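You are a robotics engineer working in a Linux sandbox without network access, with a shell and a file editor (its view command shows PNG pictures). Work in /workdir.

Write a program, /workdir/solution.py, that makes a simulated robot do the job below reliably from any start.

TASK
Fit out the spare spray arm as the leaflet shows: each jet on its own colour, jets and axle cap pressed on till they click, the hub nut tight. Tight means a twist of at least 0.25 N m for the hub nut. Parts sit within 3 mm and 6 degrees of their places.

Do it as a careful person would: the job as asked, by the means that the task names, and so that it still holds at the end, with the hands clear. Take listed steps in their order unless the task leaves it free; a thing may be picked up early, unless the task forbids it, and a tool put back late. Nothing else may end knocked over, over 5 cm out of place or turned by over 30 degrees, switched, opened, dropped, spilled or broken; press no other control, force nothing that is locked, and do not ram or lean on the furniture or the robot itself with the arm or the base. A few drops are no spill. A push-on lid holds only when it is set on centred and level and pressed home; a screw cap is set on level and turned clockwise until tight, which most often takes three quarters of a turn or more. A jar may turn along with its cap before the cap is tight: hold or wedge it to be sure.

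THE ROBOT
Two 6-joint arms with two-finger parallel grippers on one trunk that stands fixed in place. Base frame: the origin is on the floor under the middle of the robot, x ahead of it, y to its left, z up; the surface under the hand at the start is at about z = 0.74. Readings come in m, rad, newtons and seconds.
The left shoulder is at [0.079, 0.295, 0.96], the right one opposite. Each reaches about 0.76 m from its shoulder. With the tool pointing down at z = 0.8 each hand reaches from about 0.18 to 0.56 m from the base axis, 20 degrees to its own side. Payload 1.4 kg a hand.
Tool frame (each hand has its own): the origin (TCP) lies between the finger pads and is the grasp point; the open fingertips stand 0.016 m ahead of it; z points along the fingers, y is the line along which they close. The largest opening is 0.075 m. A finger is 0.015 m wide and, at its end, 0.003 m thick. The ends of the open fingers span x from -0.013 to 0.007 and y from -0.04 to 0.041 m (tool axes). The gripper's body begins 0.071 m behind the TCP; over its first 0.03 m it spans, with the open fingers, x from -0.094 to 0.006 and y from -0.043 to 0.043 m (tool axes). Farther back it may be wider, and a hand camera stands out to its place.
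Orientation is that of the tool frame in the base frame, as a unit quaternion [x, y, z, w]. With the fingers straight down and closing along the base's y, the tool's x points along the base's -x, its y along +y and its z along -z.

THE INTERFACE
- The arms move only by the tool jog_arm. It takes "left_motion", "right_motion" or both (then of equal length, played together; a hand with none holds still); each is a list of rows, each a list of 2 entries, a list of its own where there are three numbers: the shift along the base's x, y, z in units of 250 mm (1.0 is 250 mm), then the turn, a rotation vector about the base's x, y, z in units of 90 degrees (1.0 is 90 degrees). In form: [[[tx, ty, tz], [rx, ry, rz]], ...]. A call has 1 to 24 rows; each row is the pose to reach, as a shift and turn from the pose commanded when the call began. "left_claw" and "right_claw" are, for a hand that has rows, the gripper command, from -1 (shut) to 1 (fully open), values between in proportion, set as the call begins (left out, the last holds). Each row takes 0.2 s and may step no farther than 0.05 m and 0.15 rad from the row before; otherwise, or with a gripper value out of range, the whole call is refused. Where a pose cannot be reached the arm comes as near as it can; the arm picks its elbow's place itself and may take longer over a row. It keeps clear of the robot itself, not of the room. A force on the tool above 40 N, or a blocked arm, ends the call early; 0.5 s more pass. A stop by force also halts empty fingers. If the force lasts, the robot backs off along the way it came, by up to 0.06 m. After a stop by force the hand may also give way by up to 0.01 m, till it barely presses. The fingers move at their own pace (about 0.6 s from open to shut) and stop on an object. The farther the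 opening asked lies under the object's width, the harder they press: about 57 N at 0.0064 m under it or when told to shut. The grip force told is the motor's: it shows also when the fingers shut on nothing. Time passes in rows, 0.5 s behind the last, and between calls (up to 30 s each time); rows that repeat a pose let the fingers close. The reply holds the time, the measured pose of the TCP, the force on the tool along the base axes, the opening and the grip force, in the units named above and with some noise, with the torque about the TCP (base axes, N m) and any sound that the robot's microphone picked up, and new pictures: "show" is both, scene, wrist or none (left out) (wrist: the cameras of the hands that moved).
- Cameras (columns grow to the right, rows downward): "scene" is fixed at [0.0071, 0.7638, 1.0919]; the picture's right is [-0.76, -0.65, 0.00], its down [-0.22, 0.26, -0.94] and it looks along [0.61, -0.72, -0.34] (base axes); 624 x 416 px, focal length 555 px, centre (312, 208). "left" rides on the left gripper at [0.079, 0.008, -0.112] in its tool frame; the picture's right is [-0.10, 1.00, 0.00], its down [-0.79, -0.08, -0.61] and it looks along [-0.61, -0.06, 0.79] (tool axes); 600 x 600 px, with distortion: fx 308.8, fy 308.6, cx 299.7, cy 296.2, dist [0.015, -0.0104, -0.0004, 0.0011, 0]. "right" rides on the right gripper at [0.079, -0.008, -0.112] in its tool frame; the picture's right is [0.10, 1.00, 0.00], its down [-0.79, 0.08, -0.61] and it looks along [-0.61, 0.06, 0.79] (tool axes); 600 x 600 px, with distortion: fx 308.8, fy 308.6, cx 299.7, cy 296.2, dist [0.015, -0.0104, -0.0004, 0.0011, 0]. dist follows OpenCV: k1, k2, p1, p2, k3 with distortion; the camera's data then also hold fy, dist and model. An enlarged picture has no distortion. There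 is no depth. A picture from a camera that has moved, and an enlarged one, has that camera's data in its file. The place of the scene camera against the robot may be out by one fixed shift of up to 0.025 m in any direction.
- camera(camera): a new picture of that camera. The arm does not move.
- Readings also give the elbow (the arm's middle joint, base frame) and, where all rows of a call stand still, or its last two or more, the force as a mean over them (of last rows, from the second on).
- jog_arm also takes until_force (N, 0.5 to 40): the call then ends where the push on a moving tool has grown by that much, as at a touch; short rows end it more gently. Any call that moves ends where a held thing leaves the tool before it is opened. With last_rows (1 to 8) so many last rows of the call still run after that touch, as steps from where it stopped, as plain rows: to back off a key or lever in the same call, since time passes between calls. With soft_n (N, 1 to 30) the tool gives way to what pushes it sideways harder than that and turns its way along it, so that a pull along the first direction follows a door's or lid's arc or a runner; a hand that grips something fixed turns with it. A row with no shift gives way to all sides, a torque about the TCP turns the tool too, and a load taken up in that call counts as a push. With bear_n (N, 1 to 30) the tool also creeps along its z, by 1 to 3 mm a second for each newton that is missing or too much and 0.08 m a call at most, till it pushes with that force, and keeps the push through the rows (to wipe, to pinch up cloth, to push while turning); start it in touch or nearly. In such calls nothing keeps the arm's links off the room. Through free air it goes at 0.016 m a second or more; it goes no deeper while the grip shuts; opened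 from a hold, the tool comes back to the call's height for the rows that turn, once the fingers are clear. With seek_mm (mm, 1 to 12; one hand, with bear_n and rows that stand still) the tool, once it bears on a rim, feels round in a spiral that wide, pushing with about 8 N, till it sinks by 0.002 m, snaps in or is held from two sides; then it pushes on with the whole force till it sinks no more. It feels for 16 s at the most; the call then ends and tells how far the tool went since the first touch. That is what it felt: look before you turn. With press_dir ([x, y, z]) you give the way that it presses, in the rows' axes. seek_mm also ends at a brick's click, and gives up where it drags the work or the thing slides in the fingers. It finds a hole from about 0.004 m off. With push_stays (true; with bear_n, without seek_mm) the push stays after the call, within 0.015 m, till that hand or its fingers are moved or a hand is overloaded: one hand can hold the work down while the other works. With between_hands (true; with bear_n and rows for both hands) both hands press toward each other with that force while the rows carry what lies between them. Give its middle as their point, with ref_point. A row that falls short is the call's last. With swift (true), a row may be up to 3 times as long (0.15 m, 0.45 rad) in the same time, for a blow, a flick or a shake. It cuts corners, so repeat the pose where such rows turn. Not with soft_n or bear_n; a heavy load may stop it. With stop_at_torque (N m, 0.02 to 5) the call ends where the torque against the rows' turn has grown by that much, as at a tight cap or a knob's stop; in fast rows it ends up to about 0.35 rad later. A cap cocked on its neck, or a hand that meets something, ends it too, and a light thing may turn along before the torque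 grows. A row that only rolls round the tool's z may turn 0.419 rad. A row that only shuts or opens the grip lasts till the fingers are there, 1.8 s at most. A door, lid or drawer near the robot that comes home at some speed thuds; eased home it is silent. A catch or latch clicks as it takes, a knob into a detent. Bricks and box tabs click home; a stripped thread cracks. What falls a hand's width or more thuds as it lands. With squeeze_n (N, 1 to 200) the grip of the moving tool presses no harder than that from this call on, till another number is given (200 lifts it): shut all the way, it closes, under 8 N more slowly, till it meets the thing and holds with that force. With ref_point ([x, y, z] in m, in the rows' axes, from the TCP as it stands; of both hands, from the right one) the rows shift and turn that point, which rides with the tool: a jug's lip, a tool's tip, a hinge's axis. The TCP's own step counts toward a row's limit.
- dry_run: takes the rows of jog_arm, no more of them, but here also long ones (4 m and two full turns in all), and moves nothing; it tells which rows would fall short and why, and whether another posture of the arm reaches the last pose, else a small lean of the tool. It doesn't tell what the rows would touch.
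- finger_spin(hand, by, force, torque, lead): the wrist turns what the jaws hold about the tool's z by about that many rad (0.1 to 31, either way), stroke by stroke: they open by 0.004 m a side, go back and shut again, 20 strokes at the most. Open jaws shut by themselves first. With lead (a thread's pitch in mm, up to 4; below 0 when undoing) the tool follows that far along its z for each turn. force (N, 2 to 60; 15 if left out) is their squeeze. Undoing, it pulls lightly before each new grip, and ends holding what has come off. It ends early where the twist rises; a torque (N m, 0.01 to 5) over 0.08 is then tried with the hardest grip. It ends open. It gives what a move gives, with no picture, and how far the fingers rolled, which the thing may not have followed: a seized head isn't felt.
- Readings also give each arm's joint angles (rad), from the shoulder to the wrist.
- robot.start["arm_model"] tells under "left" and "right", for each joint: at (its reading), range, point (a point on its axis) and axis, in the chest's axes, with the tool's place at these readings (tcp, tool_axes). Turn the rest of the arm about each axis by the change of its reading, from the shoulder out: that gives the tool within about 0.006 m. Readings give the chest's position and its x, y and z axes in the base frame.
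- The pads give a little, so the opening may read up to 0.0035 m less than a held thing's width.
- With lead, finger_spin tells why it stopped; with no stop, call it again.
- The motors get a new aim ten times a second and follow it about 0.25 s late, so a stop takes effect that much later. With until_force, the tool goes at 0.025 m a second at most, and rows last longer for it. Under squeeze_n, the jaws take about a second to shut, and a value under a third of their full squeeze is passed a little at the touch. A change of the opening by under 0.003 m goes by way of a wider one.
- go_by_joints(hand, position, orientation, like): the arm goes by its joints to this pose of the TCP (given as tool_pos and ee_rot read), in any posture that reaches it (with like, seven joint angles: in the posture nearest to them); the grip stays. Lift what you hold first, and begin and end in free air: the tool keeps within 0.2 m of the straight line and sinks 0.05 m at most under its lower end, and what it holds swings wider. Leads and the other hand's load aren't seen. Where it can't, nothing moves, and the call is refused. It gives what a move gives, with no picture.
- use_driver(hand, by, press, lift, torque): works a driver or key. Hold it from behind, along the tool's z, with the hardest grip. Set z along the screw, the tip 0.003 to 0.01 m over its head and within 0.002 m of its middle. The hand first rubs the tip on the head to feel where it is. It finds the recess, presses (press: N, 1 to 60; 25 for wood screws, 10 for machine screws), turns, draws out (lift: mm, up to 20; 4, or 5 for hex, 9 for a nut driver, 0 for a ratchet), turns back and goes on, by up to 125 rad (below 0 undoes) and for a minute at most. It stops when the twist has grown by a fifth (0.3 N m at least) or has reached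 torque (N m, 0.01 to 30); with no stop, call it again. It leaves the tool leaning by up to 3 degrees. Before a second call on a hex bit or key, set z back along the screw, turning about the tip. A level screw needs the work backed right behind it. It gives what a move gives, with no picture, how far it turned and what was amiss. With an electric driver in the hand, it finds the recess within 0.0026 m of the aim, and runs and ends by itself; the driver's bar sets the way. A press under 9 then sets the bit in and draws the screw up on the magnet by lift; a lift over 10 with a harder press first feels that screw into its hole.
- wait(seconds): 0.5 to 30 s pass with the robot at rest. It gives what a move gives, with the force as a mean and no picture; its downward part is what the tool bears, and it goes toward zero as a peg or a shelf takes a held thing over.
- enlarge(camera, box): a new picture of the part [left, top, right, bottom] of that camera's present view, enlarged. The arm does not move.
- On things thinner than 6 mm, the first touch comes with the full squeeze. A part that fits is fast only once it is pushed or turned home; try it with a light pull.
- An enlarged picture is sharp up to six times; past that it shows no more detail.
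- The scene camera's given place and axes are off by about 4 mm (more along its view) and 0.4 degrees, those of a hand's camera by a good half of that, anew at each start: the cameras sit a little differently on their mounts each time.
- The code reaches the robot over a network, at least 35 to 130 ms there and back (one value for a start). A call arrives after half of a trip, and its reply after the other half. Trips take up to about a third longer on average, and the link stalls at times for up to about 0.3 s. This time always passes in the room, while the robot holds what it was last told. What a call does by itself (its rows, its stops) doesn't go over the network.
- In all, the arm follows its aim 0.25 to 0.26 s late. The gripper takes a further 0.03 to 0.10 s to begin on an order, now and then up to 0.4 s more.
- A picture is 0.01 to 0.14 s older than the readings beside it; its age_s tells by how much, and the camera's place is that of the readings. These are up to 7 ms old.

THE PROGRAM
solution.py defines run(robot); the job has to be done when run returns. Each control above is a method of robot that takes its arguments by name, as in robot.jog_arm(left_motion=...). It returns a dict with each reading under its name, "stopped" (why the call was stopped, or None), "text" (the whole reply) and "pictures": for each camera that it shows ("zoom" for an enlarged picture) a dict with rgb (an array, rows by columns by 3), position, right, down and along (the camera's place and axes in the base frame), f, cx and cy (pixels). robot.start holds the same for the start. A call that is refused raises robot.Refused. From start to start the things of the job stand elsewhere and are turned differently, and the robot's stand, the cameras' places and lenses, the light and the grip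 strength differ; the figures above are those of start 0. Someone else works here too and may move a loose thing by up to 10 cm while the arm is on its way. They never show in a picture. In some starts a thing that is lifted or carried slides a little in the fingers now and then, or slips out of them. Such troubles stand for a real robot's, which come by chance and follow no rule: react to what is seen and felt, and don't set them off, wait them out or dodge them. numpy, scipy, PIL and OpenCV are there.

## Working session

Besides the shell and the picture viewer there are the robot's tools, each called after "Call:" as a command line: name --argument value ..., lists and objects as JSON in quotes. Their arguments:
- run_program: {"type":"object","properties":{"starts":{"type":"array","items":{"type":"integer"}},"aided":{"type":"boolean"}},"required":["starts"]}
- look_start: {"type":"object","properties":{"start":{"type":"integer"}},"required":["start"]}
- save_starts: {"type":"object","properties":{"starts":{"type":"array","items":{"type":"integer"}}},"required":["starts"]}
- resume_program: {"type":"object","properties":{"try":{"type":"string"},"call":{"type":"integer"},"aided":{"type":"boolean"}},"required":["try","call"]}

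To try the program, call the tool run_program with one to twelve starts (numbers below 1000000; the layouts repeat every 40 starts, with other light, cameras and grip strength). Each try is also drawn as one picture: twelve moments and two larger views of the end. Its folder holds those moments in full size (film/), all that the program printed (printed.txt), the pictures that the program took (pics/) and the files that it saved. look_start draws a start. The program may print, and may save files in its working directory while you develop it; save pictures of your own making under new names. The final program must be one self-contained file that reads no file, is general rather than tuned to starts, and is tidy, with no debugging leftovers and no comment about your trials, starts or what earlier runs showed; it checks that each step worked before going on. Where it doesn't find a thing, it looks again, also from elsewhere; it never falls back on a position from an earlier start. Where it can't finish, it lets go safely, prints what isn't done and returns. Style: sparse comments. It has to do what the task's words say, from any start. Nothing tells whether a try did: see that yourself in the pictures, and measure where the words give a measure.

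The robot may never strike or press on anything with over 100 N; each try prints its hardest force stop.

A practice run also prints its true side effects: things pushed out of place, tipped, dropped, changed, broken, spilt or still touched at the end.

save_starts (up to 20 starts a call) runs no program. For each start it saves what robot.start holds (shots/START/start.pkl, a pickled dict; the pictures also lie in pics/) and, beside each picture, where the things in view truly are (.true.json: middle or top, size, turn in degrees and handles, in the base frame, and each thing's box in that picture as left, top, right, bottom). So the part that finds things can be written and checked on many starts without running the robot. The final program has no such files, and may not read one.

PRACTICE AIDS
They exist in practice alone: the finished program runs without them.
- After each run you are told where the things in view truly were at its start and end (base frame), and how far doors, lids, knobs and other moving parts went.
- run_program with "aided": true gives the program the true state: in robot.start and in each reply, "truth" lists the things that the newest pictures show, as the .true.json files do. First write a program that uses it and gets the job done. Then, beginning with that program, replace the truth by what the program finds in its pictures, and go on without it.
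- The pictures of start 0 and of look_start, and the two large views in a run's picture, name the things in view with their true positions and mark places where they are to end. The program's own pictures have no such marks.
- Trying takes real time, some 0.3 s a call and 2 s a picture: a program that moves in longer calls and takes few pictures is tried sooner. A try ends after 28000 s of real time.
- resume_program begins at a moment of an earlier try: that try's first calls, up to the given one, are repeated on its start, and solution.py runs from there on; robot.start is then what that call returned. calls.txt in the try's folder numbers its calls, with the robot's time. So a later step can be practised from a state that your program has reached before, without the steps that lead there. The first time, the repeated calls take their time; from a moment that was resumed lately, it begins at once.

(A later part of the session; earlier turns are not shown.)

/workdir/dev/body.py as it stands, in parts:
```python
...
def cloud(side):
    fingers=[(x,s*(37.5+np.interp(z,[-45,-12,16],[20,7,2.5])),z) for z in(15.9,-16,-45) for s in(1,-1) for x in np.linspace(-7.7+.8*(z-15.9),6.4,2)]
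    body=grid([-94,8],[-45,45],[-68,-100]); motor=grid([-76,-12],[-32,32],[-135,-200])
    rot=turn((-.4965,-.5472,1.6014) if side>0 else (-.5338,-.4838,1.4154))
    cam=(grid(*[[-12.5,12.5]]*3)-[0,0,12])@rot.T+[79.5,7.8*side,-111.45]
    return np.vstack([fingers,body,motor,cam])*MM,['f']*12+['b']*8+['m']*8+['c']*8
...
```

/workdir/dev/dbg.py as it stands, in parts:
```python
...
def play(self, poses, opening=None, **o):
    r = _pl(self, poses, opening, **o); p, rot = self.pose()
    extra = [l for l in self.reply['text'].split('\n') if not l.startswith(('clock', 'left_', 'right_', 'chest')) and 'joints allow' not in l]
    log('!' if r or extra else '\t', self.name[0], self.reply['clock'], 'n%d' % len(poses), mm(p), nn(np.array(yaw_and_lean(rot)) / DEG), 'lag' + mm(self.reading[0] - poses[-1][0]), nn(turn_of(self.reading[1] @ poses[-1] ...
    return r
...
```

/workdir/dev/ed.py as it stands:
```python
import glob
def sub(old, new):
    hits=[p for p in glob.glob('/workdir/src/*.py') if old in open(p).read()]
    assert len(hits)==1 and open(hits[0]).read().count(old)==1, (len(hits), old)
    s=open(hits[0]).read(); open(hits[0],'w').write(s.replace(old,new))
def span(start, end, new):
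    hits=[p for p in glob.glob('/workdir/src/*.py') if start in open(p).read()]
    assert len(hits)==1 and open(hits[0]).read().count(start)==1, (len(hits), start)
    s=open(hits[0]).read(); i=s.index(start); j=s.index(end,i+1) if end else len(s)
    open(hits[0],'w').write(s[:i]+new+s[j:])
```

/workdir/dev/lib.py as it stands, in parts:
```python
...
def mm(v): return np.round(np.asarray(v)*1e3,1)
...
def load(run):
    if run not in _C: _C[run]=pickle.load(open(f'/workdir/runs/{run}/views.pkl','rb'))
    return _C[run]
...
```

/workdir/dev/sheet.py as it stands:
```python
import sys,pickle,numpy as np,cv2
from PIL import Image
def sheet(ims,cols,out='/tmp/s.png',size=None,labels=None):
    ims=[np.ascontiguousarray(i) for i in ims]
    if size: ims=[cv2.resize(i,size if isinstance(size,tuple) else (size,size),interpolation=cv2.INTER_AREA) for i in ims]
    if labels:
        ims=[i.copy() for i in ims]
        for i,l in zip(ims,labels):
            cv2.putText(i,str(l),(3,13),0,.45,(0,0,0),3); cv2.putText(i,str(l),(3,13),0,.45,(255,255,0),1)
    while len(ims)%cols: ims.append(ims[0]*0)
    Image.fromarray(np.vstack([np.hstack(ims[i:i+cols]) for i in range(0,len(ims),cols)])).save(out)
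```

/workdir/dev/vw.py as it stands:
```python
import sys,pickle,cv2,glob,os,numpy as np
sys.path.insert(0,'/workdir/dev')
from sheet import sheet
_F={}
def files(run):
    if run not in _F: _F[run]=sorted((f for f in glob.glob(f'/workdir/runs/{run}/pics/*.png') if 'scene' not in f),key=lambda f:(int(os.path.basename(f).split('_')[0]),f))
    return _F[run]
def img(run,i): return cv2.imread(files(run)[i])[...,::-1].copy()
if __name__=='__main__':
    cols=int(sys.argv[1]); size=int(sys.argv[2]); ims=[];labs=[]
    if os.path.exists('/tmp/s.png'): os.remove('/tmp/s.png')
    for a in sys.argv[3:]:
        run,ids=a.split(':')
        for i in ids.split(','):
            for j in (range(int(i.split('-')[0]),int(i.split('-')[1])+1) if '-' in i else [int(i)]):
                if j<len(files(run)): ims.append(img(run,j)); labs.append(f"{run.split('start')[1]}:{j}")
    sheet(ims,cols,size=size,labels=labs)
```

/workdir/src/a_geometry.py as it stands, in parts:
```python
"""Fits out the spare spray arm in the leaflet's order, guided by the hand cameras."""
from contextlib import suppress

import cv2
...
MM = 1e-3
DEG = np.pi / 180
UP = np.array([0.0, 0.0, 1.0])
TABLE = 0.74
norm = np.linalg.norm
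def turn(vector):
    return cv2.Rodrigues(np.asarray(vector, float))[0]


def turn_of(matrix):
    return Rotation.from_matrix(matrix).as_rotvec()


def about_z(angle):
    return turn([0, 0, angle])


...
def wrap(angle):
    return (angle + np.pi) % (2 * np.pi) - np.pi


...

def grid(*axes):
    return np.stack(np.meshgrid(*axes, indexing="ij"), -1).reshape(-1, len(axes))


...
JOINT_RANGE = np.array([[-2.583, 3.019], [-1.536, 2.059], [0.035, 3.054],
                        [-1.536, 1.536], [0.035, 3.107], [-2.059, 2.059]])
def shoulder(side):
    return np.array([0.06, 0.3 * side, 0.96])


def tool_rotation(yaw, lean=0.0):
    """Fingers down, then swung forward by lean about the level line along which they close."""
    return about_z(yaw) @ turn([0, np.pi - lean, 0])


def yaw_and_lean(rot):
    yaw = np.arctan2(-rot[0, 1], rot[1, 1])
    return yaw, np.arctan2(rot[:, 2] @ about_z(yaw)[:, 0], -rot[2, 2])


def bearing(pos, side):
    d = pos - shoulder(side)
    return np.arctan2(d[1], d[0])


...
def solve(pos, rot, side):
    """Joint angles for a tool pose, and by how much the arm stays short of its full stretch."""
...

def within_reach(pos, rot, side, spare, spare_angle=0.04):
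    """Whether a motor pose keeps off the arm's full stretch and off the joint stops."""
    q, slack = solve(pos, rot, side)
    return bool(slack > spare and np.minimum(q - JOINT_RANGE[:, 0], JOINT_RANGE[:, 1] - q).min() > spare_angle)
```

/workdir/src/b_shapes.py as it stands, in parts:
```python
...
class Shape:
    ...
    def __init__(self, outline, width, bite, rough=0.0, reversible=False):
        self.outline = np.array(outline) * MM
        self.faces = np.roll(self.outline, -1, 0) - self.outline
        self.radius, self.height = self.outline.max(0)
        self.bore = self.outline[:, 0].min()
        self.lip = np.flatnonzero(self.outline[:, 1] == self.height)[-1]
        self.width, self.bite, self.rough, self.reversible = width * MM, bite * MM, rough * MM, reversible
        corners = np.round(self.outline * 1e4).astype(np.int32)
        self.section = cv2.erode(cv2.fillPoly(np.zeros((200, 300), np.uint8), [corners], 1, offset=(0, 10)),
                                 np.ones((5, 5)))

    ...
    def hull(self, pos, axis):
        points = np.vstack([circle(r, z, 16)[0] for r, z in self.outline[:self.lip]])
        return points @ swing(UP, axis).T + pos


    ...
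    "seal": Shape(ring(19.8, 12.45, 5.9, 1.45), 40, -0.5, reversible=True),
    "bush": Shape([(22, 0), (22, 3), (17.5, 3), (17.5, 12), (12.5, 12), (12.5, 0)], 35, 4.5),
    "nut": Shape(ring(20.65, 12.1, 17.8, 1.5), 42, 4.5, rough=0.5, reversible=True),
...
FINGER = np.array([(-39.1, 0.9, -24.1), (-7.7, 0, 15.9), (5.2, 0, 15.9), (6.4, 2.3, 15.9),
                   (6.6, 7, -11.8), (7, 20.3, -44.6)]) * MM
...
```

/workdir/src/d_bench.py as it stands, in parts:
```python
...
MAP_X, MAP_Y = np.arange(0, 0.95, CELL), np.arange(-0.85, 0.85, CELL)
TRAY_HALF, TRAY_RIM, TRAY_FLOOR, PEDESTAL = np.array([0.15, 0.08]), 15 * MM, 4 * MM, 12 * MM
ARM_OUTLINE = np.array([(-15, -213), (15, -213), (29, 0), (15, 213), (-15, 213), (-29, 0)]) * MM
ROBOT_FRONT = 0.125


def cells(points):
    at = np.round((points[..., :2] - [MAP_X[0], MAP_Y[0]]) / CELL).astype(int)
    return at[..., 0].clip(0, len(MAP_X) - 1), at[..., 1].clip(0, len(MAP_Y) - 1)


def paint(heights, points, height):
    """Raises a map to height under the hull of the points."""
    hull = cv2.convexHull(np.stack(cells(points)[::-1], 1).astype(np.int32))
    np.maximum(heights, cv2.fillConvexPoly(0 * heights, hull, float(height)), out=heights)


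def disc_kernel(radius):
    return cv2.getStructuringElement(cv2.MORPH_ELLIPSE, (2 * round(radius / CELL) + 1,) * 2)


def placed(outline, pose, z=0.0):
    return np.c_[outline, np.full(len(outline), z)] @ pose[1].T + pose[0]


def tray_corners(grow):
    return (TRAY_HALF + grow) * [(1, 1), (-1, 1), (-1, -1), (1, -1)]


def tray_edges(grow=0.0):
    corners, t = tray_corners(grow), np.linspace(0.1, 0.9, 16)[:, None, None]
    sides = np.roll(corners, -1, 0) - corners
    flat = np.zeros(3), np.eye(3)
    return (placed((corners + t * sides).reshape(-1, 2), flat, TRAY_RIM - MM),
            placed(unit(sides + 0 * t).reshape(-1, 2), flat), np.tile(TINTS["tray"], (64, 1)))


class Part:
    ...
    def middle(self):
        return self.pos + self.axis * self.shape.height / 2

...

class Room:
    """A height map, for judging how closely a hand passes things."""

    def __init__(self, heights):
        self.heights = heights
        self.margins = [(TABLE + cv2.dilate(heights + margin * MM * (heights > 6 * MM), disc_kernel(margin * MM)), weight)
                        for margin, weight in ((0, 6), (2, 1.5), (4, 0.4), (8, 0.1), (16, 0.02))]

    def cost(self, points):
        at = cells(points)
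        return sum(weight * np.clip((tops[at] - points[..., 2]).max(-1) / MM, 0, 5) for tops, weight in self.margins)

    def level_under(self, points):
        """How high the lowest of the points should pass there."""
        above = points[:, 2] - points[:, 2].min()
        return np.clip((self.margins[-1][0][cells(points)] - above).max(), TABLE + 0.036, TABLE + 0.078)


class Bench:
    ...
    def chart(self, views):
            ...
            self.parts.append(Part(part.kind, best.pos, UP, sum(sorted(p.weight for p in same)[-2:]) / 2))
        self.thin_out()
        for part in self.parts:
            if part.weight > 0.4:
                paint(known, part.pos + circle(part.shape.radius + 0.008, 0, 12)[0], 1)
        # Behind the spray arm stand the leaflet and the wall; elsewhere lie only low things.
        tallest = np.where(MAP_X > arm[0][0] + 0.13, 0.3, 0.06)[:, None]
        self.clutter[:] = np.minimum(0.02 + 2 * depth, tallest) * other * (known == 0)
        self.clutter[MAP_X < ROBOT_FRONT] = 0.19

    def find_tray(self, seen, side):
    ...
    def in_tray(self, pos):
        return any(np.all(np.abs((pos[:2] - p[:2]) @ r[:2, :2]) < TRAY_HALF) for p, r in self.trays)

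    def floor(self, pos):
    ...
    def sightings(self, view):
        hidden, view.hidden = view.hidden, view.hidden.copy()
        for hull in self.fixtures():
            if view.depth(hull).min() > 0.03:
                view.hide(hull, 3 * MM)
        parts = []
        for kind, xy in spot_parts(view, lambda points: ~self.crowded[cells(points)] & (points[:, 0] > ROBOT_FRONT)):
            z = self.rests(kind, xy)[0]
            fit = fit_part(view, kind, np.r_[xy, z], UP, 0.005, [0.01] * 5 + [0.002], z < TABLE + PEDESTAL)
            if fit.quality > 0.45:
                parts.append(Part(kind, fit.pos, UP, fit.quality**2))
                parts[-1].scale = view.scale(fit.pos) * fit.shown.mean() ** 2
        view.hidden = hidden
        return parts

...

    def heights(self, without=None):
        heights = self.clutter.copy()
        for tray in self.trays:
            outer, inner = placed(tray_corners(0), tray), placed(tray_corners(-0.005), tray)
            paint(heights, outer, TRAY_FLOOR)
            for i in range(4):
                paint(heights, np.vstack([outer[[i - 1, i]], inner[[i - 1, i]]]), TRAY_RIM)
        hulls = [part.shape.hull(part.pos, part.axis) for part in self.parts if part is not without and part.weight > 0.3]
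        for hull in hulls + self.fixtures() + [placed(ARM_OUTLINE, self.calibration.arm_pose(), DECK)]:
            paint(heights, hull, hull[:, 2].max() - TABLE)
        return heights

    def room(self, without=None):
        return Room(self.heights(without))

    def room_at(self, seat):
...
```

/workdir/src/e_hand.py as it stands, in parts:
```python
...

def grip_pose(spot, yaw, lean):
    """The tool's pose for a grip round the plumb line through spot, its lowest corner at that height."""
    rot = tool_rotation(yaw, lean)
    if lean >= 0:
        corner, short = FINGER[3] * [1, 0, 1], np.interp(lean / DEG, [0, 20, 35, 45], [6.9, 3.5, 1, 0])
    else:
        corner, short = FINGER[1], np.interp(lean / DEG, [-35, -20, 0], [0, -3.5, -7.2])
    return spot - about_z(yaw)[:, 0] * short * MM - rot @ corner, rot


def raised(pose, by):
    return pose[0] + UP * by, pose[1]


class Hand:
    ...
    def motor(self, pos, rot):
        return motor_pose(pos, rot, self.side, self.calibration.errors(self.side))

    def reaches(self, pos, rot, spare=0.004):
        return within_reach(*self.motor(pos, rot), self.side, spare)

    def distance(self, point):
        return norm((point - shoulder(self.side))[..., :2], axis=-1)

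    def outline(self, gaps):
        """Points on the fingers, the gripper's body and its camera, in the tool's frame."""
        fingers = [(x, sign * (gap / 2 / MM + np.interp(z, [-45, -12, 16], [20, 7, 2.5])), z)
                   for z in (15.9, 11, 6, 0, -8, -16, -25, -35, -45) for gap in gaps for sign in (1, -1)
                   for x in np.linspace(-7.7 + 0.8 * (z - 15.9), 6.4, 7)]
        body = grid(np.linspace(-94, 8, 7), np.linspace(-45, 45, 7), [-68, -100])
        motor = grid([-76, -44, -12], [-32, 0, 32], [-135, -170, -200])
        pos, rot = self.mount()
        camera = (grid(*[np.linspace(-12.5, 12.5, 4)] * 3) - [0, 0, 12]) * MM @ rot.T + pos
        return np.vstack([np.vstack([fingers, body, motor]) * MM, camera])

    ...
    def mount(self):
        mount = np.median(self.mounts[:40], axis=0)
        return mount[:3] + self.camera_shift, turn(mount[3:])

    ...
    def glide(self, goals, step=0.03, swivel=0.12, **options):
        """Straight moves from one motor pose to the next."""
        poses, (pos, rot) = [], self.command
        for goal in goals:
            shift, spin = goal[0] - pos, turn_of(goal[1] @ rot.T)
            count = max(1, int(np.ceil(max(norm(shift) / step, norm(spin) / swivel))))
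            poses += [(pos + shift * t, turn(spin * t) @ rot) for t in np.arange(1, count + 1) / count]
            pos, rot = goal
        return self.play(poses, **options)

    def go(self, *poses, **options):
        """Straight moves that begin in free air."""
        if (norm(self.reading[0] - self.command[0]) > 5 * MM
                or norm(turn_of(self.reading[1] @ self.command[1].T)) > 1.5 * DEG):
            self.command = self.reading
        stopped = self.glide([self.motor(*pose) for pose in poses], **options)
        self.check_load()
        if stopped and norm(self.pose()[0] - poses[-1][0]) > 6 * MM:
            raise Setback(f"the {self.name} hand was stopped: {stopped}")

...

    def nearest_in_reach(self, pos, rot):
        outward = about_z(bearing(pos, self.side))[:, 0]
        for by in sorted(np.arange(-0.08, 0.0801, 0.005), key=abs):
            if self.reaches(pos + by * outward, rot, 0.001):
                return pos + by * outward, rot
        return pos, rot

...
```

```bash
cd /workdir && cp -r src src_014 && cat dev/body.py dev/body2.py dev/e8.py; cd dev && python3 tight.py | cut -c1-1500
```

```text
from lib import *
import re
from scipy.optimize import least_squares
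D=pickle.load(open('/workdir/runs/015_start8/dry.pkl','rb'))
hit=[];free=[]
for side,y,z,yaw,lean,xs,text in D:
    m=re.search(r"\(row (\d+): the arm would meet the robot's body; short by ([0-9.]+) m and ([0-9.]+) rad",text)
    if m: k=int(m[1])-1; hit.append((side,xs[k]+float(m[2]),y,z,yaw,lean,float(m[3]),k))
    elif 'every' in text: free.append((side,xs[-1],y,z,yaw,lean,0,0))
    else: print(text[:150])
hit=np.array(hit); free=np.array(free)
def cloud(side):
    fingers=[(x,s*(37.5+np.interp(z,[-45,-12,16],[20,7,2.5])),z) for z in(15.9,-16,-45) for s in(1,-1) for x in np.linspace(-7.7+.8*(z-15.9),6.4,2)]
    body=grid([-94,8],[-45,45],[-68,-100]); motor=grid([-76,-12],[-32,32],[-135,-200])
    rot=turn((-.4965,-.5472,1.6014) if side>0 else (-.5338,-.4838,1.4154))
    cam=(grid(*[[-12.5,12.5]]*3)-[0,0,12])@rot.T+[79.5,7.8*side,-111.45]
    return np.vstack([fingers,body,motor,cam])*MM,['f']*12+['b']*8+['m']*8+['c']*8
if __name__=='__main__':
  print(len(hit),len(free),(hit[:,6]>.02).sum())
  im=np.full((900,1500,3),255,np.uint8); col=dict(f=(0,160,0),b=(255,0,0),m=(255,0,255),c=(0,0,255))
  for h in hit:
    P,t=cloud(h[0]); W=P@tool_rotation(h[4],h[5]).T+h[1:4]
    d=np.hypot(np.maximum(W[:,0]-.05,0),np.maximum(np.abs(W[:,2]-.9)-.08,0)); k=d.argmin(); w=W[k]
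    cv2.circle(im,(int(w[0]*3000),int(900-(w[2]-.7)*1800)),3,col[t[k]],-1); cv2.circle(im,(750+int(w[0]*3000),int(800-w[1]*h[0]*1100)),3,col[t[k]],-1)
  for x in np.arange(0,.25,.05):
    for o in 0,750: cv2.line(im,(o+int(x*3000),0),(o+int(x*3000),900),(200,200,200)); cv2.putText(im,'%.2f'%x,(o+int(x*3000),895),0,.5,(0,0,0))
  for z in np.arange(.75,1.2,.05): cv2.putText(im,'%.2f'%z,(0,int(900-(z-.7)*1800)),0,.5,(0,0,0))
  for y in np.arange(0,.7,.1): cv2.putText(im,'%.2f'%y,(750,int(800-y*1100)),0,.5,(0,0,0))
  cv2.imwrite('/tmp/s.png',cv2.resize(im[...,::-1],None,fx=.8,fy=.8,interpolation=cv2.INTER_AREA))
from body import *
A=np.vstack([hit,free]); ish=np.arange(len(A))<len(hit); R=np.array([tool_rotation(a[4],a[5]) for a in A])
def groups(p):
    gap,bx0,bx1,by,bz0,bz1,cx,cz=p
    f=np.array([(x,s*(gap+np.interp(z,[-45,-12,16],[20,7,2.5])),z) for z in(15.9,0,-16,-30,-45) for s in(1,-1) for x in np.linspace(-7.7+.8*(z-15.9),6.4,2)])
    return f,grid(np.linspace(bx0,bx1,5),[-by,by],[bz0,bz1]),grid([-44],[0],[-120,-145,-170,-200]),np.array([[cx,7.8,cz]])
def dist(W,q):
    X,Y,z0,z1,Rs,zs=q
    d=np.stack([W[...,0]-X,abs(W[...,1])-Y,np.maximum(z0-W[...,2],W[...,2]-z1)],-1); box=norm(d.clip(0),axis=-1)+d.max(-1).clip(None,0)
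    e=np.stack([np.hypot(W[...,0]-60,abs(W[...,1])-300)-Rs,np.maximum(z1-W[...,2],W[...,2]-zs)],-1)
    return np.minimum(box,norm(e.clip(0),axis=-1)+e.max(-1).clip(None,0))
def model(x):
    return np.array([dist(np.einsum('nij,nkj->nki',R,g*np.c_[0*A[:,0]+1,A[:,0],0*A[:,0]+1][:,None])+A[:,None,1:4]*1e3,x[8:14]).min(1)-m for g,m in zip(groups(x[:8]),x[14:])])
x0=np.array([30,-94,8,45,-68,-100,87,-121,135,400,805,840,45,1020,25,25,57,45.])
def f(x): d=model(x).min(0); return np.r_[np.where(ish,d,np.minimum(d+3,0)),(x-x0)*.03]
s=least_squares(f,x0,loss='soft_l1',f_scale=1); s=least_squares(f,s.x,loss='cauchy',f_scale=1.5); print(s.x); r=s.fun[:len(A)]; g=model(s.x).argmin(0)
for k in range(4): e=r[ish&(g==k)]; print(k,len(e),len(e) and np.percentile(e,[0,5,25,50,75,95,100]))
for i in np.argsort(-abs(r))[:14]: print(g[i],ish[i],'%.0f'%r[i],A[i,0],mm(A[i,1:4]),A[i,4:6]/DEG)

import pickle
def run(robot):
    j=Job(robot); rng=np.random.default_rng(int(robot.start['left_tool_pos'][0]*1e6)); out=[]
    for h in j.hands: j.park(h)
    while len(out)<700:
        h=j.hands[rng.integers(2)]; y=h.side*rng.uniform(-.08,.62); z=rng.choice([.755,.76,.79,.82,.86,.9,.95])
        yaw=bearing(np.array([.22,y,z]),h.side)+rng.uniform(-110,110)*DEG; lean=rng.uniform(-40,50)*DEG; rot=tool_rotation(yaw,lean)
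        xs=np.linspace(.36,.13,24); P=[(np.array([x,y,z]),rot) for x in xs]; ok=[within_reach(*p,h.side,.003,.02) for p in P]
        n=(ok+[False]).index(False)
        if n<10: continue
        out.append((h.side,y,z,yaw,lean,xs[:n],robot.dry_run(**{h.name+'_motion':h.rows(P[:n])})['text']))
    pickle.dump(out,open('dry.pkl','wb'))
53 ['0 bush out 2', '0 nut out 2', '1 cap out 3?', '2 bush out 4', '2 nut in 1', '3 red jet in -0', '3 blue jet in 1', '4 bush out 1', '4 cap in 4', '5 disc in 2', '9 blue jet in 1', '9 red jet out 1', '10 yellow jet in 1?', '10 blue jet in 4', '11 bush in 3', '11 nut out 1', '12 nut out 3', '13 disc out 2', '14 disc in 4', '15 nut in 0', '16 bush out 2', '17 blue jet in 0?', '18 blue jet in 1', '18 blue jet in 0?', '18 red jet out 1', '20 cap in 5', '21 nut out 3?', '22 blue jet in -6?', '22 red jet in -8?', '23 red jet in 3', '24 bush in -3?', '24 disc in 3', '24 yellow jet in -0', '25 disc in 4', '25 red jet out 3?', '27 yellow jet in 3', '28 disc in 2', '28 yellow jet in 1?', '28 blue jet in 5', '29 disc in 1', '30 disc in 4', '31 blue jet in 3', '31 nut in 2', '32 disc out 4', '33 blue jet out 1', '33 yellow jet in 0', '35 bush in 3', '35 nut in 4', '36 blue jet in -8?', '38 yellow jet in -1', '38 yellow jet in 4?', '39 blue jet in -0', '39 blue jet out -1?']
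0 []
11 ['1 blue jet 0.686', '3 blue jet 0.674', '4 disc 0.670', '6 yellow jet 0.676', '9 red jet 0.679', '9 blue jet 0.702', '22 yellow jet 0.701', '22 cap 0.678', '25 red jet 0.675', '25 blue jet 0.714', '39 red jet 0.678']
14 ['8 red jet 0.224,0.169', '8 blue jet 0.188,0.102', '8 blue jet 0.195,0.206', '11 blue jet 0.217,0.316', '11 nut 0.211,0.155', '19 red jet 0.216,0.055', '19 blue jet 0.208,0.272', '19 blue jet 0.215,-0.303', '33 yellow jet 0.209,-0.477', '33 blue jet 0.193,0.358', '36 red jet 0.207,0.367', '36 blue jet 0.177,-0.006', '36 nut 0.197,0.084', '37 disc 0.206,-0.178']
22 [(0, 13, 1), (1, 13, 1), (2, 13, 1), (5, 13, 1), (7, 13, 1), (9, 13, 1), (10, 13, 1), (17, 13, 1), (18, 13, 1), (20, 12, 2), (21, 13, 1), (22, 13, 1), (23, 13, 1), (24, 13, 1), (25, 13, 1), (26, 13, 1), (28, 12, 1), (34, 13, 1), (35, 13, 1), (36, 13, 1), (38, 13, 1), (39, 12, 1)]
[{'name': 'grey narrow tray', 'centre': [0.348, 0.243, 0.747], 'size': [0.16, 0.3, 0.015], 'yaw': -90.0, 'tilt': 0, 'foot_top_z': [0.74, 0.755], 'box': [516, 170, 612, 335]}, {'name': 'beige narrow tray', 'centre': [0.348, -0.427, 0.747], 'size': [0.16, 0.3, 0.015], 'yaw': -90.0, 'tilt': 0, 'foot_top_z': [0.74, 0.755], 'box': [-10, -6, 147, 303]}]
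```

```bash
cd /workdir/dev && python3 body2.py | head -8; python3 - <<'E'
from body import *
A=np.vstack([hit,free]); ish=np.arange(len(A))<len(hit)
def shell(side):
    return np.array([(x,s*y,z,m) for s in(1,-1) for x,y,z,m in [(-8,40,16,13),(6,40,16,13),(-32,45,-14,13),(-90,60,-60,20),(-45,60,-60,20),(3,60,-60,20)]]+[(86,8*side,-124,28),(-44,0,-130,55),(-44,0,-170,55)])*MM
def gap(p,r,side):
    S=shell(side); W=S[:,:3]@r.T+p
    plate=norm(np.maximum(np.abs(W-[0,0,.8255])-[.153,.428,.0285],0),axis=1)
    tur=np.hypot(np.maximum(norm((W-shoulder(side))[:,:2],axis=1)-.048,0),np.maximum(np.abs(W[:,2]-.935)-.082,0))
    d=np.minimum(plate,tur)-S[:,3]; return d.min(),d.argmin()
G=np.array([gap(a[1:4],tool_rotation(a[4],a[5]),a[0]) for a in A])
for k in range(15):
    e=G[ish&(G[:,1]==k),0]*1e3
    if len(e): print(k,len(e),np.percentile(e,[0,5,50,95,100]))
print(np.percentile(G[~ish,0]*1e3,[0,5,50]))
E
```

```text
left hand would fall short: row 1, 2, 3, 4, 5, 6, 7, 8, 9, 10, 11, 12, 13, 14, 15, 16, 17, 18, 19, 20, 21, 22, 23, 24 (row 1: joint 6 at its end (1 is
right hand would fall short: row 1, 2, 3, 4, 5, 6, 7, 8, 9, 10, 11, 12, 13, 14, 15, 16, 17, 18, 19, 20, 21, 22, 23, 24 (row 1: joint 6 at its end (1 i
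left hand would fall short: row 1, 2, 3, 4, 5, 6, 7, 8, 9, 10, 11, 12, 13, 14, 15, 16, 17, 18, 19, 20, 21, 22, 23, 24 (row 1: joint 6 at its end (1 is
right hand would fall short: row 1, 2, 3, 4, 5, 6, 7, 8, 9, 10, 11, 12, 13, 14, 15, 16, 17, 18, 19, 20, 21, 22, 23, 24 (row 1: joint 4, 6 at its end (
right hand would fall short: row 1, 2, 3, 4, 5, 6, 7, 8, 9, 10, 11, 12, 13, 14, 15, 16, 17, 18, 19, 20, 21, 22, 23, 24 (row 1: joint 6 at its end (1 i
left hand would fall short: row 1, 2, 3, 4, 5, 6, 7, 8, 9, 10, 11, 12, 13, 14, 15, 16, 17, 18, 19, 20, 21, 22, 23, 24 (row 1: joint 6 at its end (1 is
left hand would fall short: row 1, 2, 3, 4, 5, 6, 7, 8, 9, 10, 11, 12, 13, 14, 15, 16, 17, 18, 19, 20, 21, 22, 23, 24 (row 1: joint 6 at its end (1 is
right hand would fall short: row 1, 2, 3, 4, 5, 6, 7, 8, 9, 10, 11, 12, 13, 14, 15, 16, 17, 18, 19, 20, 21, 22, 23, 24 (row 1: joint 6 at its end (1 i
left hand would fall short: row 1, 2, 3, 4, 5, 6, 7, 8, 9, 10, 11, 12, 13, 14, 15, 16, 17, 18, 19, 20, 21, 22, 23, 24 (row 1: joint 6 at its end (1 is
right hand would fall short: row 1, 2, 3, 4, 5, 6, 7, 8, 9, 10, 11, 12, 13, 14, 15, 16, 17, 18, 19, 20, 21, 22, 23, 24 (row 1: joint 6 at its end (1 i
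left hand would fall short: row 1, 2, 3, 4, 5, 6, 7, 8, 9, 10, 11, 12, 13, 14, 15, 16, 17, 18, 19, 20, 21, 22, 23, 24 (row 1: joint 6 at its end (1 is
right hand would fall short: row 1, 2, 3, 4, 5, 6, 7, 8, 9, 10, 11, 12, 13, 14, 15, 16, 17, 18, 19, 20, 21, 22, 23, 24 (row 1: joint 4, 6 at its end (
right hand would fall short: row 1, 2, 3, 4, 5, 6, 7, 8, 9, 10, 11, 12, 13, 14, 15, 16, 17, 18, 19, 20, 21, 22, 23, 24 (row 1: joint 6 at its end (1 i
left hand would fall short: row 1, 2, 3, 4, 5, 6, 7, 8, 9, 10, 11, 12, 13, 14, 15, 16, 17, 18, 19, 20, 21, 22, 23, 24 (row 1: joint 6 at its end (1 is
left hand would fall short: row 1, 2, 3, 4, 5, 6, 7, 8, 9, 10, 11, 12, 13, 14, 15, 16, 17, 18, 19, 20, 21, 22, 23, 24 (row 1: joint 6 at its end (1 is
right hand would fall short: row 1, 2, 3, 4, 5, 6, 7, 8, 9, 10, 11, 12, 13, 14, 15, 16, 17, 18, 19, 20, 21, 22, 23, 24 (row 1: joint 6 at its end (1 i
left hand would fall short: row 1, 2, 3, 4, 5, 6, 7, 8, 9, 10, 11, 12, 13, 14, 15, 16, 17, 18, 19, 20, 21, 22, 23, 24 (row 1: joint 6 at its end (1 is
left hand would fall short: row 1, 2, 3, 4, 5, 6, 7, 8, 9, 10, 11, 12, 13, 14, 15, 16, 17, 18, 19, 20, 21, 22, 23, 24 (row 1: joint 6 at its end (1 is
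left hand would fall short: row 1, 2, 3, 4, 5, 6, 7, 8, 9, 10, 11, 12, 13, 14, 15, 16, 17, 18, 19, 20, 21, 22, 23, 24 (row 1: joint 6 at its end (1 is
left hand would fall short: row 1, 2, 3, 4, 5, 6, 7, 8, 9, 10, 11, 12, 13, 14, 15, 16, 17, 18, 19, 20, 21, 22, 23, 24 (row 1: joint 6 at its end (1 is
right hand would fall short: row 1, 2, 3, 4, 5, 6, 7, 8, 9, 10, 11, 12, 13, 14, 15, 16, 17, 18, 19, 20, 21, 22, 23, 24 (row 1: joint 6 at its end (1 i
right hand would fall short: row 1, 2, 3, 4, 5, 6, 7, 8, 9, 10, 11, 12, 13, 14, 15, 16, 17, 18, 19, 20, 21, 22, 23, 24 (row 1: joint 6 at its end (1 i
left hand would fall short: row 1, 2, 3, 4, 5, 6, 7, 8, 9, 10, 11, 12, 13, 14, 15, 16, 17, 18, 19, 20, 21, 22, 23, 24 (row 1: joint 6 at its end (1 is
left hand would fall short: row 1, 2, 3, 4, 5, 6, 7, 8, 9, 10, 11, 12, 13, 14, 15, 16, 17, 18, 19, 20, 21, 22, 23, 24 (row 1: joint 6 at its end (1 is
left hand would fall short: row 1, 2, 3, 4, 5, 6, 7, 8, 9, 10, 11, 12, 13, 14, 15, 16, 17, 18, 19, 20, 21, 22, 23, 24 (row 1: joint 6 at its end (1 is
right hand would fall short: row 1, 2, 3, 4, 5, 6, 7, 8, 9, 10, 11, 12, 13, 14, 15, 16, 17, 18, 19, 20, 21, 22, 23, 24 (row 1: joint 6 at its end (1 i
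right hand would fall short: row 1, 2, 3, 4, 5, 6, 7, 8, 9, 10, 11, 12, 13, 14, 15, 16, 17, 18, 19, 20, 21, 22, 23, 24 (row 1: joint 6 at its end (1 i
left hand would fall short: row 1, 2, 3, 4, 5, 6, 7, 8, 9, 10, 11, 12, 13, 14, 15, 16, 17, 18, 19, 20, 21, 22, 23, 24 (row 1: joint 6 at its end (1 is
left hand would fall short: row 1, 2, 3, 4, 5, 6, 7, 8, 9, 10, 11, 12, 13, 14, 15, 16, 17, 18, 19, 20, 21, 22, 23, 24 (row 1: joint 6 at its end (1 is
left hand would fall short: row 1, 2, 3, 4, 5, 6, 7, 8, 9, 10, 11, 12, 13, 14, 15, 16, 17, 18, 19, 20, 21, 22, 23, 24 (row 1: joint 6 at its end (1 is
left hand would fall short: row 1, 2, 3, 4, 5, 6, 7, 8, 9, 10, 11, 12, 13, 14, 15, 16, 17, 18, 19, 20, 21, 22, 23, 24 (row 1: joint 6 at its end (1 is
left hand would fall short: row 1, 2, 3, 4, 5, 6, 7, 8, 9, 10, 11, 12, 13, 14, 15, 16, 17, 18, 19, 20, 21, 22, 23, 24 (row 1: joint 6 at its end (1 is
right hand would fall short: row 1, 2, 3, 4, 5, 6, 7, 8, 9, 10, 11, 12, 13, 14, 15, 16, 17, 18, 19, 20, 21, 22, 23, 24 (row 1: joint 6 at its end (1 i
left hand would fall short: row 1, 2, 3, 4, 5, 6, 7, 8, 9, 10, 11, 12, 13, 14, 15, 16, 17, 18, 19, 20, 21, 22, 23, 24 (row 1: joint 6 at its end (1 is
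right hand would fall short: row 1, 2, 3, 4, 5, 6, 7, 8, 9, 10, 11, 12, 13, 14, 15, 16, 17, 18, 19, 20, 21, 22, 23, 24 (row 1: joint 6 at its end (1 i
right hand would fall short: row 1, 2, 3, 4, 5, 6, 7, 8, 9, 10, 11, 12, 13, 14, 15, 16, 17, 18, 19, 20, 21, 22, 23, 24 (row 1: joint 6 at its end (1 i
right hand would fall short: row 1, 2, 3, 4, 5, 6, 7, 8, 9, 10, 11, 12, 13, 14, 15, 16, 17, 18, 19, 20, 21, 22, 23, 24 (row 1: joint 6 at its end (1 i
right hand would fall short: row 1, 2, 3, 4, 5, 6, 7, 8, 9, 10, 11, 12, 13, 14, 15, 16, 17, 18, 19, 20, 21, 22, 23, 24 (row 1: joint 6 at its end (1 i
0 6 [-1.27 -1.22 -0.7   1.86  2.44]
1 42 [-1.92 -1.42  0.64  7.89 17.81]
2 2 [0.09 0.44 3.58 6.73 7.08]
3 25 [-6.2  -6.02 -4.31 -0.08  7.74]
4 6 [-5.01 -4.96 -3.5   3.59  4.63]
5 94 [-12.17  -6.25  -4.01   6.49  17.95]
6 1 [4.53 4.53 4.53 4.53 4.53]
7 33 [-1.81 -1.47 -0.05  7.81 10.59]
8 5 [-3.63 -3.41 -0.7   8.27  9.95]
9 16 [-5.27 -5.19 -3.87  5.63  5.95]
10 7 [-4.01 -3.01  0.53  3.09  3.54]
11 101 [-13.95  -7.99  -3.88   7.64  27.2 ]
12 122 [-16.71  -8.34  -0.86   6.37   8.97]
13 2 [-6.87 -6.53 -3.48 -0.43 -0.09]
14 3 [-15.13 -14.62 -10.09  -7.33  -7.03]
[-14.74  -2.05  41.88]
```

```bash
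cd /workdir/dev && sed -i 's/    else: print(text\[:150\])//' body.py && python3 - <<'E'
from body import *
A=np.vstack([hit,free]); ish=np.arange(len(A))<len(hit)
def shell(side):
    return np.array([(x,s*y,z,m) for x,y,z,m in [(-8,40,16,13),(6,40,16,13),(-32,45,-14,13),(-90,60,-60,17),(-45,60,-60,17),(3,60,-60,17)] for s in(1,0,-1)]+[(86,8*side,-124,28),(-44,0,-130,50),(-44,0,-170,50)])*MM
def gap(p,r,side):
    S=shell(side); W=S[:,:3]@r.T+p
    plate=norm(np.maximum(np.abs(W-[0,0,.8255])-[.153,.428,.0285],0),axis=1)
    tur=np.hypot(np.maximum(norm((W-shoulder(side))[:,:2],axis=1)-.048,0),np.maximum(np.abs(W[:,2]-.935)-.082,0))
    d=np.minimum(plate,tur)-S[:,3]; return d.min(),d.argmin(),*W[d.argmin()]
G=np.array([gap(a[1:4],tool_rotation(a[4],a[5]),a[0]) for a in A])
for sd in 1,-1: print(np.percentile(G[ish&(A[:,0]==sd),0]*1e3,[0,5,25,50,75,95,100]))
for i in np.argsort(-G[:,0]*ish)[:44:2]: print(A[i,0],'%.0f'%(G[i,0]*1e3),int(G[i,1]),mm(G[i,2:]).round(),(A[i,4:6]/DEG).round(),A[i,6],end=' | ')
E
```

```text
[-16.71  -6.66  -2.07  -0.74   2.77   9.    17.81]
[-13.66  -3.82  -1.85  -0.35   3.1    8.19  15.72]
1.0 18 3 [151.  24. 885.] [-1. 48.] 0.0 | 1.0 11 15 [174. 402. 873.] [121.  26.] 0.0 | -1.0 11 9 [ 153. -205.  882.] [102.   1.] 0.0 | 1.0 11 17 [131. 325. 956.] [-87.  19.] 0.0 | 1.0 10 3 [176. 105. 804.] [38.  3.] 0.0 | -1.0 10 15 [ 161. -223.  879.] [55.  6.] 0.0 | -1.0 10 15 [ 134. -306.  948.] [97. 35.] 0.0 | 1.0 9 17 [179. 153. 810.] [ -7. -37.] 0.0 | 1.0 9 5 [175. 394. 805.] [-65. -10.] 0.0 | -1.0 9 18 [ 101. -225.  969.] [19. 28.] 0.0 | 1.0 9 11 [164. 268. 878.] [-88.  -1.] 0.0 | 1.0 9 15 [155. 437. 878.] [130. -18.] 0.0 | 1.0 9 17 [161. 344. 878.] [-29.  10.] 0.0 | -1.0 8 3 [174. -81. 843.] [ 4. 32.] 0.0 | -1.0 8 15 [ 161. -298.  878.] [28. 12.] 0.0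 | 1.0 8 5 [174. 383. 844.] [-25.  36.] 0.0 | 1.0 8 5 [174.  32. 806.] [-69. -13.] 0.0 | -1.0 8 17 [ 132. -290.  959.] [-87.   6.] 0.0 | -1.0 8 18 [ 58. -55. 890.] [-29.  44.] 0.0 | 1.0 8 17 [127. 271. 952.] [-67.  28.] 0.0 | -1.0 8 15 [ 160. -420.  878.] [73. 13.] 0.0 | 1.0 8 17 [121. 339. 960.] [-70.  -7.] 0.0 | 
```

```bash
cd /workdir/dev && cat > /tmp/p1.py <<'E'
from ed import *
sub('from contextlib import suppress\n','from collections import namedtuple\nfrom contextlib import suppress\n')
sub('''def grid(*axes):''','''def between(start, end, t):
    return start[0] + t * (end[0] - start[0]), turn(t * turn_of(end[1] @ start[1].T)) @ start[1]


def grid(*axes):''')
sub('''UP = np.array([0.0, 0.0, 1.0])
''','''AHEAD, _, UP = np.eye(3)
''')
span('def within_reach(',None,'''# Balls (x, y, z, radius) round the open hand that the robot keeps off its own body.
GUARD = np.array([(x, sign * y, z, radius) for sign in (1, 0, -1) for x, y, z, radius in (
    (-8, 40, 16, 13), (6, 40, 16, 13), (-32, 45, -14, 13), (-90, 60, -60, 17), (-45, 60, -60, 17),
    (3, 60, -60, 17), (86, 6, -124, 27), (-44, 0, -130, 50), (-44, 0, -170, 50))]) * MM
PLATE_MIDDLE, PLATE_HALF = np.array([0, 0, 0.8255]), np.array([0.153, 0.428, 0.0285])
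SHOULDER_RADIUS = 0.048


def leeway(pos, rot, side):
    """How far a motor pose keeps from full stretch, from the joint stops and from the robot's body."""
    q, slack = solve(pos, rot, side)
    balls = GUARD[:, :3] @ rot.T + pos
    to_plate = norm(np.maximum(np.abs(balls - PLATE_MIDDLE) - PLATE_HALF, 0), axis=1)
    to_shoulder = norm((balls - shoulder(side))[:, :2], axis=1) - SHOULDER_RADIUS
    return np.array([slack, np.minimum(q - JOINT_RANGE[:, 0], JOINT_RANGE[:, 1] - q).min() - 0.03,
                     (np.minimum(to_plate, to_shoulder) - GUARD[:, 3]).min()])


def pace(start, end, side, step, swivel):
    """Rows from one motor pose to another. A nearly straight elbow goes slowly, or the arm strays from its readings."""
    least = max(norm(end[0] - start[0]) / step, norm(turn_of(end[1] @ start[1].T)) / swivel, 0.01)
    ts = np.linspace(0, 1, 3 + int(8 * least))
    elbow = np.interp([solve(*between(start, end, t), side)[0][2] for t in ts], [0, 1, 1.2], [0, 46, 49])
    rows = np.r_[0, np.cumsum(np.maximum(np.abs(np.diff(elbow)), least * ts[1]))]
    return [between(start, end, t) for t in np.interp(np.linspace(0, rows[-1], 1 + int(np.ceil(rows[-1]))), rows, ts)[1:]]


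''')
sub('''        self.width, self.bite, self.rough, self.reversible = width * MM, bite * MM, rough * MM, reversible
''','''        self.width, self.bite, self.rough, self.reversible = width * MM, bite * MM, rough * MM, reversible
        self.flank = self.outline[self.outline[:, 0] > self.width / 2 - 0.5 * MM, 1].max() - self.bite
''')
sub('(12.5, 12), (12.5, 0)], 35, 4.5)','(12.5, 12), (12.5, 0)], 35, 5.5)')

# room
sub('''TRAY_HALF, TRAY_RIM, TRAY_FLOOR, PEDESTAL = np.array([0.15, 0.08]), 15 * MM, 4 * MM, 12 * MM''','''TRAY_HALF, TRAY_WALL, TRAY_RIM, TRAY_FLOOR, PEDESTAL = np.array([0.15, 0.08]), 3 * MM, 15 * MM, 4 * MM, 12 * MM''')
sub('ROBOT_FRONT = 0.125\n','')
sub('''        self.clutter[MAP_X < ROBOT_FRONT] = 0.19
''','')
sub('(points[:, 0] > ROBOT_FRONT)','(points[:, 0] > PLATE_HALF[0])')
sub('''def tray_edges(grow=0.0):''','''def outside_tray(points, tray):
    return (np.abs((points[..., :2] - tray[0][:2]) @ tray[1][:2, :2]) - TRAY_HALF).max(-1)


def tray_edges(grow=0.0):''')
sub('''        return any(np.all(np.abs((pos[:2] - p[:2]) @ r[:2, :2]) < TRAY_HALF) for p, r in self.trays)
''','''        return any(outside_tray(pos, tray) < 0 for tray in self.trays)

    def walls_near(self, part):
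        """The trays with a wall close to a part, and whether it lies inside them."""
        gaps = [outside_tray(part.middle(), tray) for tray in self.trays]
        return [(tray, gap < 0) for tray, gap in zip(self.trays, gaps) if abs(gap) < part.shape.radius + 0.03]
''')
span('class Room:','    def level_under','''class Room:
    """A height map, and tray walls that the fingers must not straddle, for judging how closely a hand passes."""

    def __init__(self, heights, walls=()):
        self.heights, self.walls = heights, walls
        self.margins = [(TABLE + cv2.dilate(heights + margin * MM * (heights > 6 * MM), disc_kernel(margin * MM)), weight)
                        for margin, weight in ((0, 6), (2, 1.5), (4, 0.4), (8, 0.1), (16, 0.02))]

    def cost(self, points):
        at = cells(points)
        cost = sum(weight * np.clip((tops[at] - points[..., 2]).max(-1) / MM, 0, 5) for tops, weight in self.margins)
        for tray, inside in self.walls:
            aside = -outside_tray(points, tray) - TRAY_WALL if inside else outside_tray(points, tray)
            clear = np.maximum(aside, points[..., 2] - TABLE - TRAY_RIM).min(-1)
            cost += np.interp(clear / MM, [-20, -2, 0, 1.5, 3, 7], [80, 12, 5, 2, 0.7, 0])
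        return cost

''')
span('    def heights(self, without=None):','        hulls = [part.shape.hull(part.pos, part.axis) for part in self.parts','''    def heights(self, without=None, rim=TRAY_RIM):
        heights = self.clutter.copy()
        for tray in self.trays:
            outer, inner = placed(tray_corners(0), tray), placed(tray_corners(-0.005), tray)
            paint(heights, inner, TRAY_FLOOR)
            for i in range(4):
                paint(heights, np.vstack([outer[[i - 1, i]], inner[[i - 1, i]]]), rim)
''')
sub('''    def room(self, without=None):
        return Room(self.heights(without))
''','''    def room(self):
        return Room(self.heights())

    def room_round(self, part):
        walls = self.walls_near(part)
        return Room(self.heights(part, 0 if walls else TRAY_RIM), walls)
''')

# hand
span('def grip_pose(','def raised(','''Stance = namedtuple("Stance", "yaw lean slide roll", defaults=(0.0, 0.0))


def grip_pose(spot, yaw, lean, slide=0.0, roll=0.0):
    """The tool's pose for a grip round the plumb line through spot, its lowest corner at that height."""
    rot = tool_rotation(yaw, lean) @ about_z(roll)
    if lean >= 0:
        corner, short = FINGER[3] * [1, 0, 1], np.interp(lean / DEG, [0, 20, 35, 45], [6.9, 3.5, 1, 0])
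    else:
        corner, short = FINGER[1], np.interp(lean / DEG, [-35, -20, 0], [0, -3.5, -7.2])
    return spot + about_z(yaw)[:, 0] * (slide - short * MM) - rot @ corner, rot


def pad_rise(lean, slide):
    """How far above its lowest corner a pad may begin to bear on the part."""
    pos, rot = grip_pose(np.zeros(3), 0, lean, slide)
    along, _, up = (FINGER[[4, 3, 1, 0]] @ rot.T + pos).T
    along[[0, 3]] = min(along[0], along[1] - 1e-6), max(along[3], along[2] + 1e-6)
    return np.interp([-2 * MM, 2 * MM], along, up).max()


''')
sub('''    def reaches(self, pos, rot, spare=0.004):
        return within_reach(*self.motor(pos, rot), self.side, spare)
''','''    def leeway(self, pos, rot):
        return leeway(*self.motor(pos, rot), self.side)

    def strain(self, *poses):
        """The cost of coming near the arm's limits; infinite beyond them."""
        slack, stop, gap = np.min([self.leeway(*pose) for pose in poses], axis=0)
        return (np.interp(slack / MM, [0.3, 3, 7, 35], [2.5, 0.7, 0.25, 0], np.inf)
                + np.interp(stop, [0, 0.1], [0.3, 0], np.inf) + np.interp(gap / MM, [0, 10, 25], [4, 0.6, 0], np.inf))
''')
span('        fingers = [(x, sign * (gap','        motor = grid(','''        fingers = [(x, sign * (gap / 2 / MM + np.interp(z, [-45, -12, 16], [20, 7, 2.5])), z)
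                   for z in (15.9, 13, 10.5, 8, 5.5, 3, 0, -3, -8, -16, -25, -35, -45) for gap in gaps for sign in (1, -1)
                   for x in np.linspace(-7.7 + 0.8 * (z - 15.9), 6.4, 5)]
        body = np.vstack([grid(np.linspace(-94, 8, 7), np.linspace(-half, half, 7), [z]) for half, z in ((60, -60), (45, -100))])
''')
span('''        poses, (pos, rot) = [], self.command
''','    def go(self','''        return self.play([pose for start, end in zip([self.command] + goals, goals)
                          for pose in pace(start, end, self.side, step, swivel)], **options)

''')
span('    def nearest_in_reach(',None,'''    def nearest_in_reach(self, pos, rot, slack=0.002, gap=0.012):
        outward = about_z(bearing(pos, self.side))[:, 0]
        for _ in range(2):
            pos = pos - outward * max(0, slack - self.leeway(pos, rot)[0])
        for by in np.arange(0, 0.13, 0.005):
            for way in AHEAD, outward, -outward:
                if (self.leeway(pos + by * way, rot) > [0, 0, gap]).all():
                    return pos + by * way, rot
        return pos, rot

    def route(self, goal, room):
        """Poses that lead up, round the shoulder over what is in the way and down to goal."""
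        points = self.outline([max(self.gap, 0.03)])
        if self.load:
            points = np.vstack([points, self.load.shape.hull(self.load.pos, self.load.axis)])
        ends = self.pose(), goal
        states = np.array([[bearing(pos, self.side), self.distance(pos), pos[2], *yaw_and_lean(rot)] for pos, rot in ends])
        states[:, 3] = states[:, 0] + wrap(states[:, 3] - states[:, 0])
        count = 2 + int(max(norm(goal[0] - ends[0][0]) / 0.025, norm(states[1, 3:] - states[0, 3:]) / 0.11))
        routes = []
        for bow in 0, 0.04, 0.08, 0.13, 0.2:
            poses = []
            for t in np.linspace(0, 1, count):
                heading, radius, z, yaw, lean = states[0] + t * (states[1] - states[0])
                pos = shoulder(self.side) * [1, 1, 0] + about_z(heading) @ [radius - bow * np.sqrt(4 * t * (1 - t)), 0, z]
                poses.append((pos, tool_rotation(yaw, lean)))
            poses[0], poses[-1] = ends
            clouds = [points @ rot.T + pos for pos, rot in poses]
            level = max(room.level_under(cloud) for cloud in clouds)
            lifts = [max(0, level - cloud[:, 2].min()) for cloud in clouds]
            costs = [room.cost(cloud + UP * lift) for cloud, lift in zip(clouds, lifts)]
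            routes.append((max(costs) + bow, [raised(pose, lift) for pose, lift in zip(poses, lifts)]))
            if max(costs) <= max(costs[0], costs[-1]):
                break
        poses = min(routes, key=lambda r: r[0])[1]
        slacks = np.linspace(*[np.clip(self.leeway(*pose)[0], 0.001, 0.05) ** 0.5 for pose in (poses[0], poses[-1])], count) ** 2
        return [self.nearest_in_reach(*pose, slack, 0.02) for pose, slack in zip(poses, slacks)] + [goal]

    def travel(self, goal, room, **options):
        self.go(*self.route(goal, room), **options)

    def vantage(self, point, height, room, aside=0.0):
        """A pose from which the camera has a clear view of a point on the table, or None."""
        yaw, points = bearing(point, self.side) + aside, self.outline([0.075])
        best = 0.8, None
        for slant, off_axis in grid(np.arange(-20, 53, 8), [14, 7]) * DEG:
            eye = point + height * (UP - np.tan(slant) * about_z(yaw)[:, 0])
            rot = tool_rotation(yaw, slant - off_axis)
            pos = eye - rot @ self.mount()[0]
            cost = 0.8 * (slant - 21 * DEG) ** 2 - 0.1 * off_axis + self.strain((pos, rot))
            if cost < best[0] and eye[0] > 0.195 and not room.cost(points @ rot.T + pos):
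                best = cost, (pos, rot)
        return best[1]

    def stances(self, spot, gaps, room, leans, yaws=None, slides=(0.0,), roll=0.0, rise=0.02,
                pose_of=grip_pose, drawback=lambda stance: 0):
        """For each lean the best way to stand at spot, as (cost, stance), the best first."""
        heading, points = bearing(spot, self.side), self.outline(gaps)
        yaws = heading + np.arange(-110, 111, 10) * DEG if yaws is None else np.array(yaws)
        turns = np.array([about_z(yaw).T for yaw in yaws])
        found = []
        for lean in leans:
            options, best = [], (np.inf, None)
            for slide in slides:
                pos, rot = pose_of(spot, 0, lean, slide, roll)
                costs = (room.cost((points @ rot.T + pos - spot) @ turns + spot) + drawback(Stance(yaws, lean, slide))
                         + 0.4 * wrap(yaws - 0.7 * heading) ** 2 + 4 * (lean - 8 * DEG) ** 2)
                options += [(cost, Stance(yaw, lean, slide, roll)) for cost, yaw in zip(costs, yaws)]
            for cost, stance in sorted(options):
                if cost > best[0]:
                    break
                pose = pose_of(spot, *stance)
                if (leeway(*pose, self.side) > [-0.03, -0.15, -0.035]).all():
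                    best = min(best, (cost + self.strain(pose, raised(pose, rise)), stance), key=lambda b: b[0])
            found += [best] * (best[1] is not None)
        return sorted(found)


''')
E
python3 /tmp/p1.py 2>&1 | tail -3 || true; cp /tmp/p1.py . && python3 p1.py; rm p1.py; diff <(cat ../src/*.py) <(cat ../src_014/*.py) | wc -l
```

```text
  File "/tmp/p1.py", line 1, in <module>
    from ed import *
ModuleNotFoundError: No module named 'ed'
274
```

```bash
cd /workdir; python3 dev/vw.py 3 520 014_start9:2,3,5 014_start18:2,3 014_start22:81
```

```text
(no output)
```

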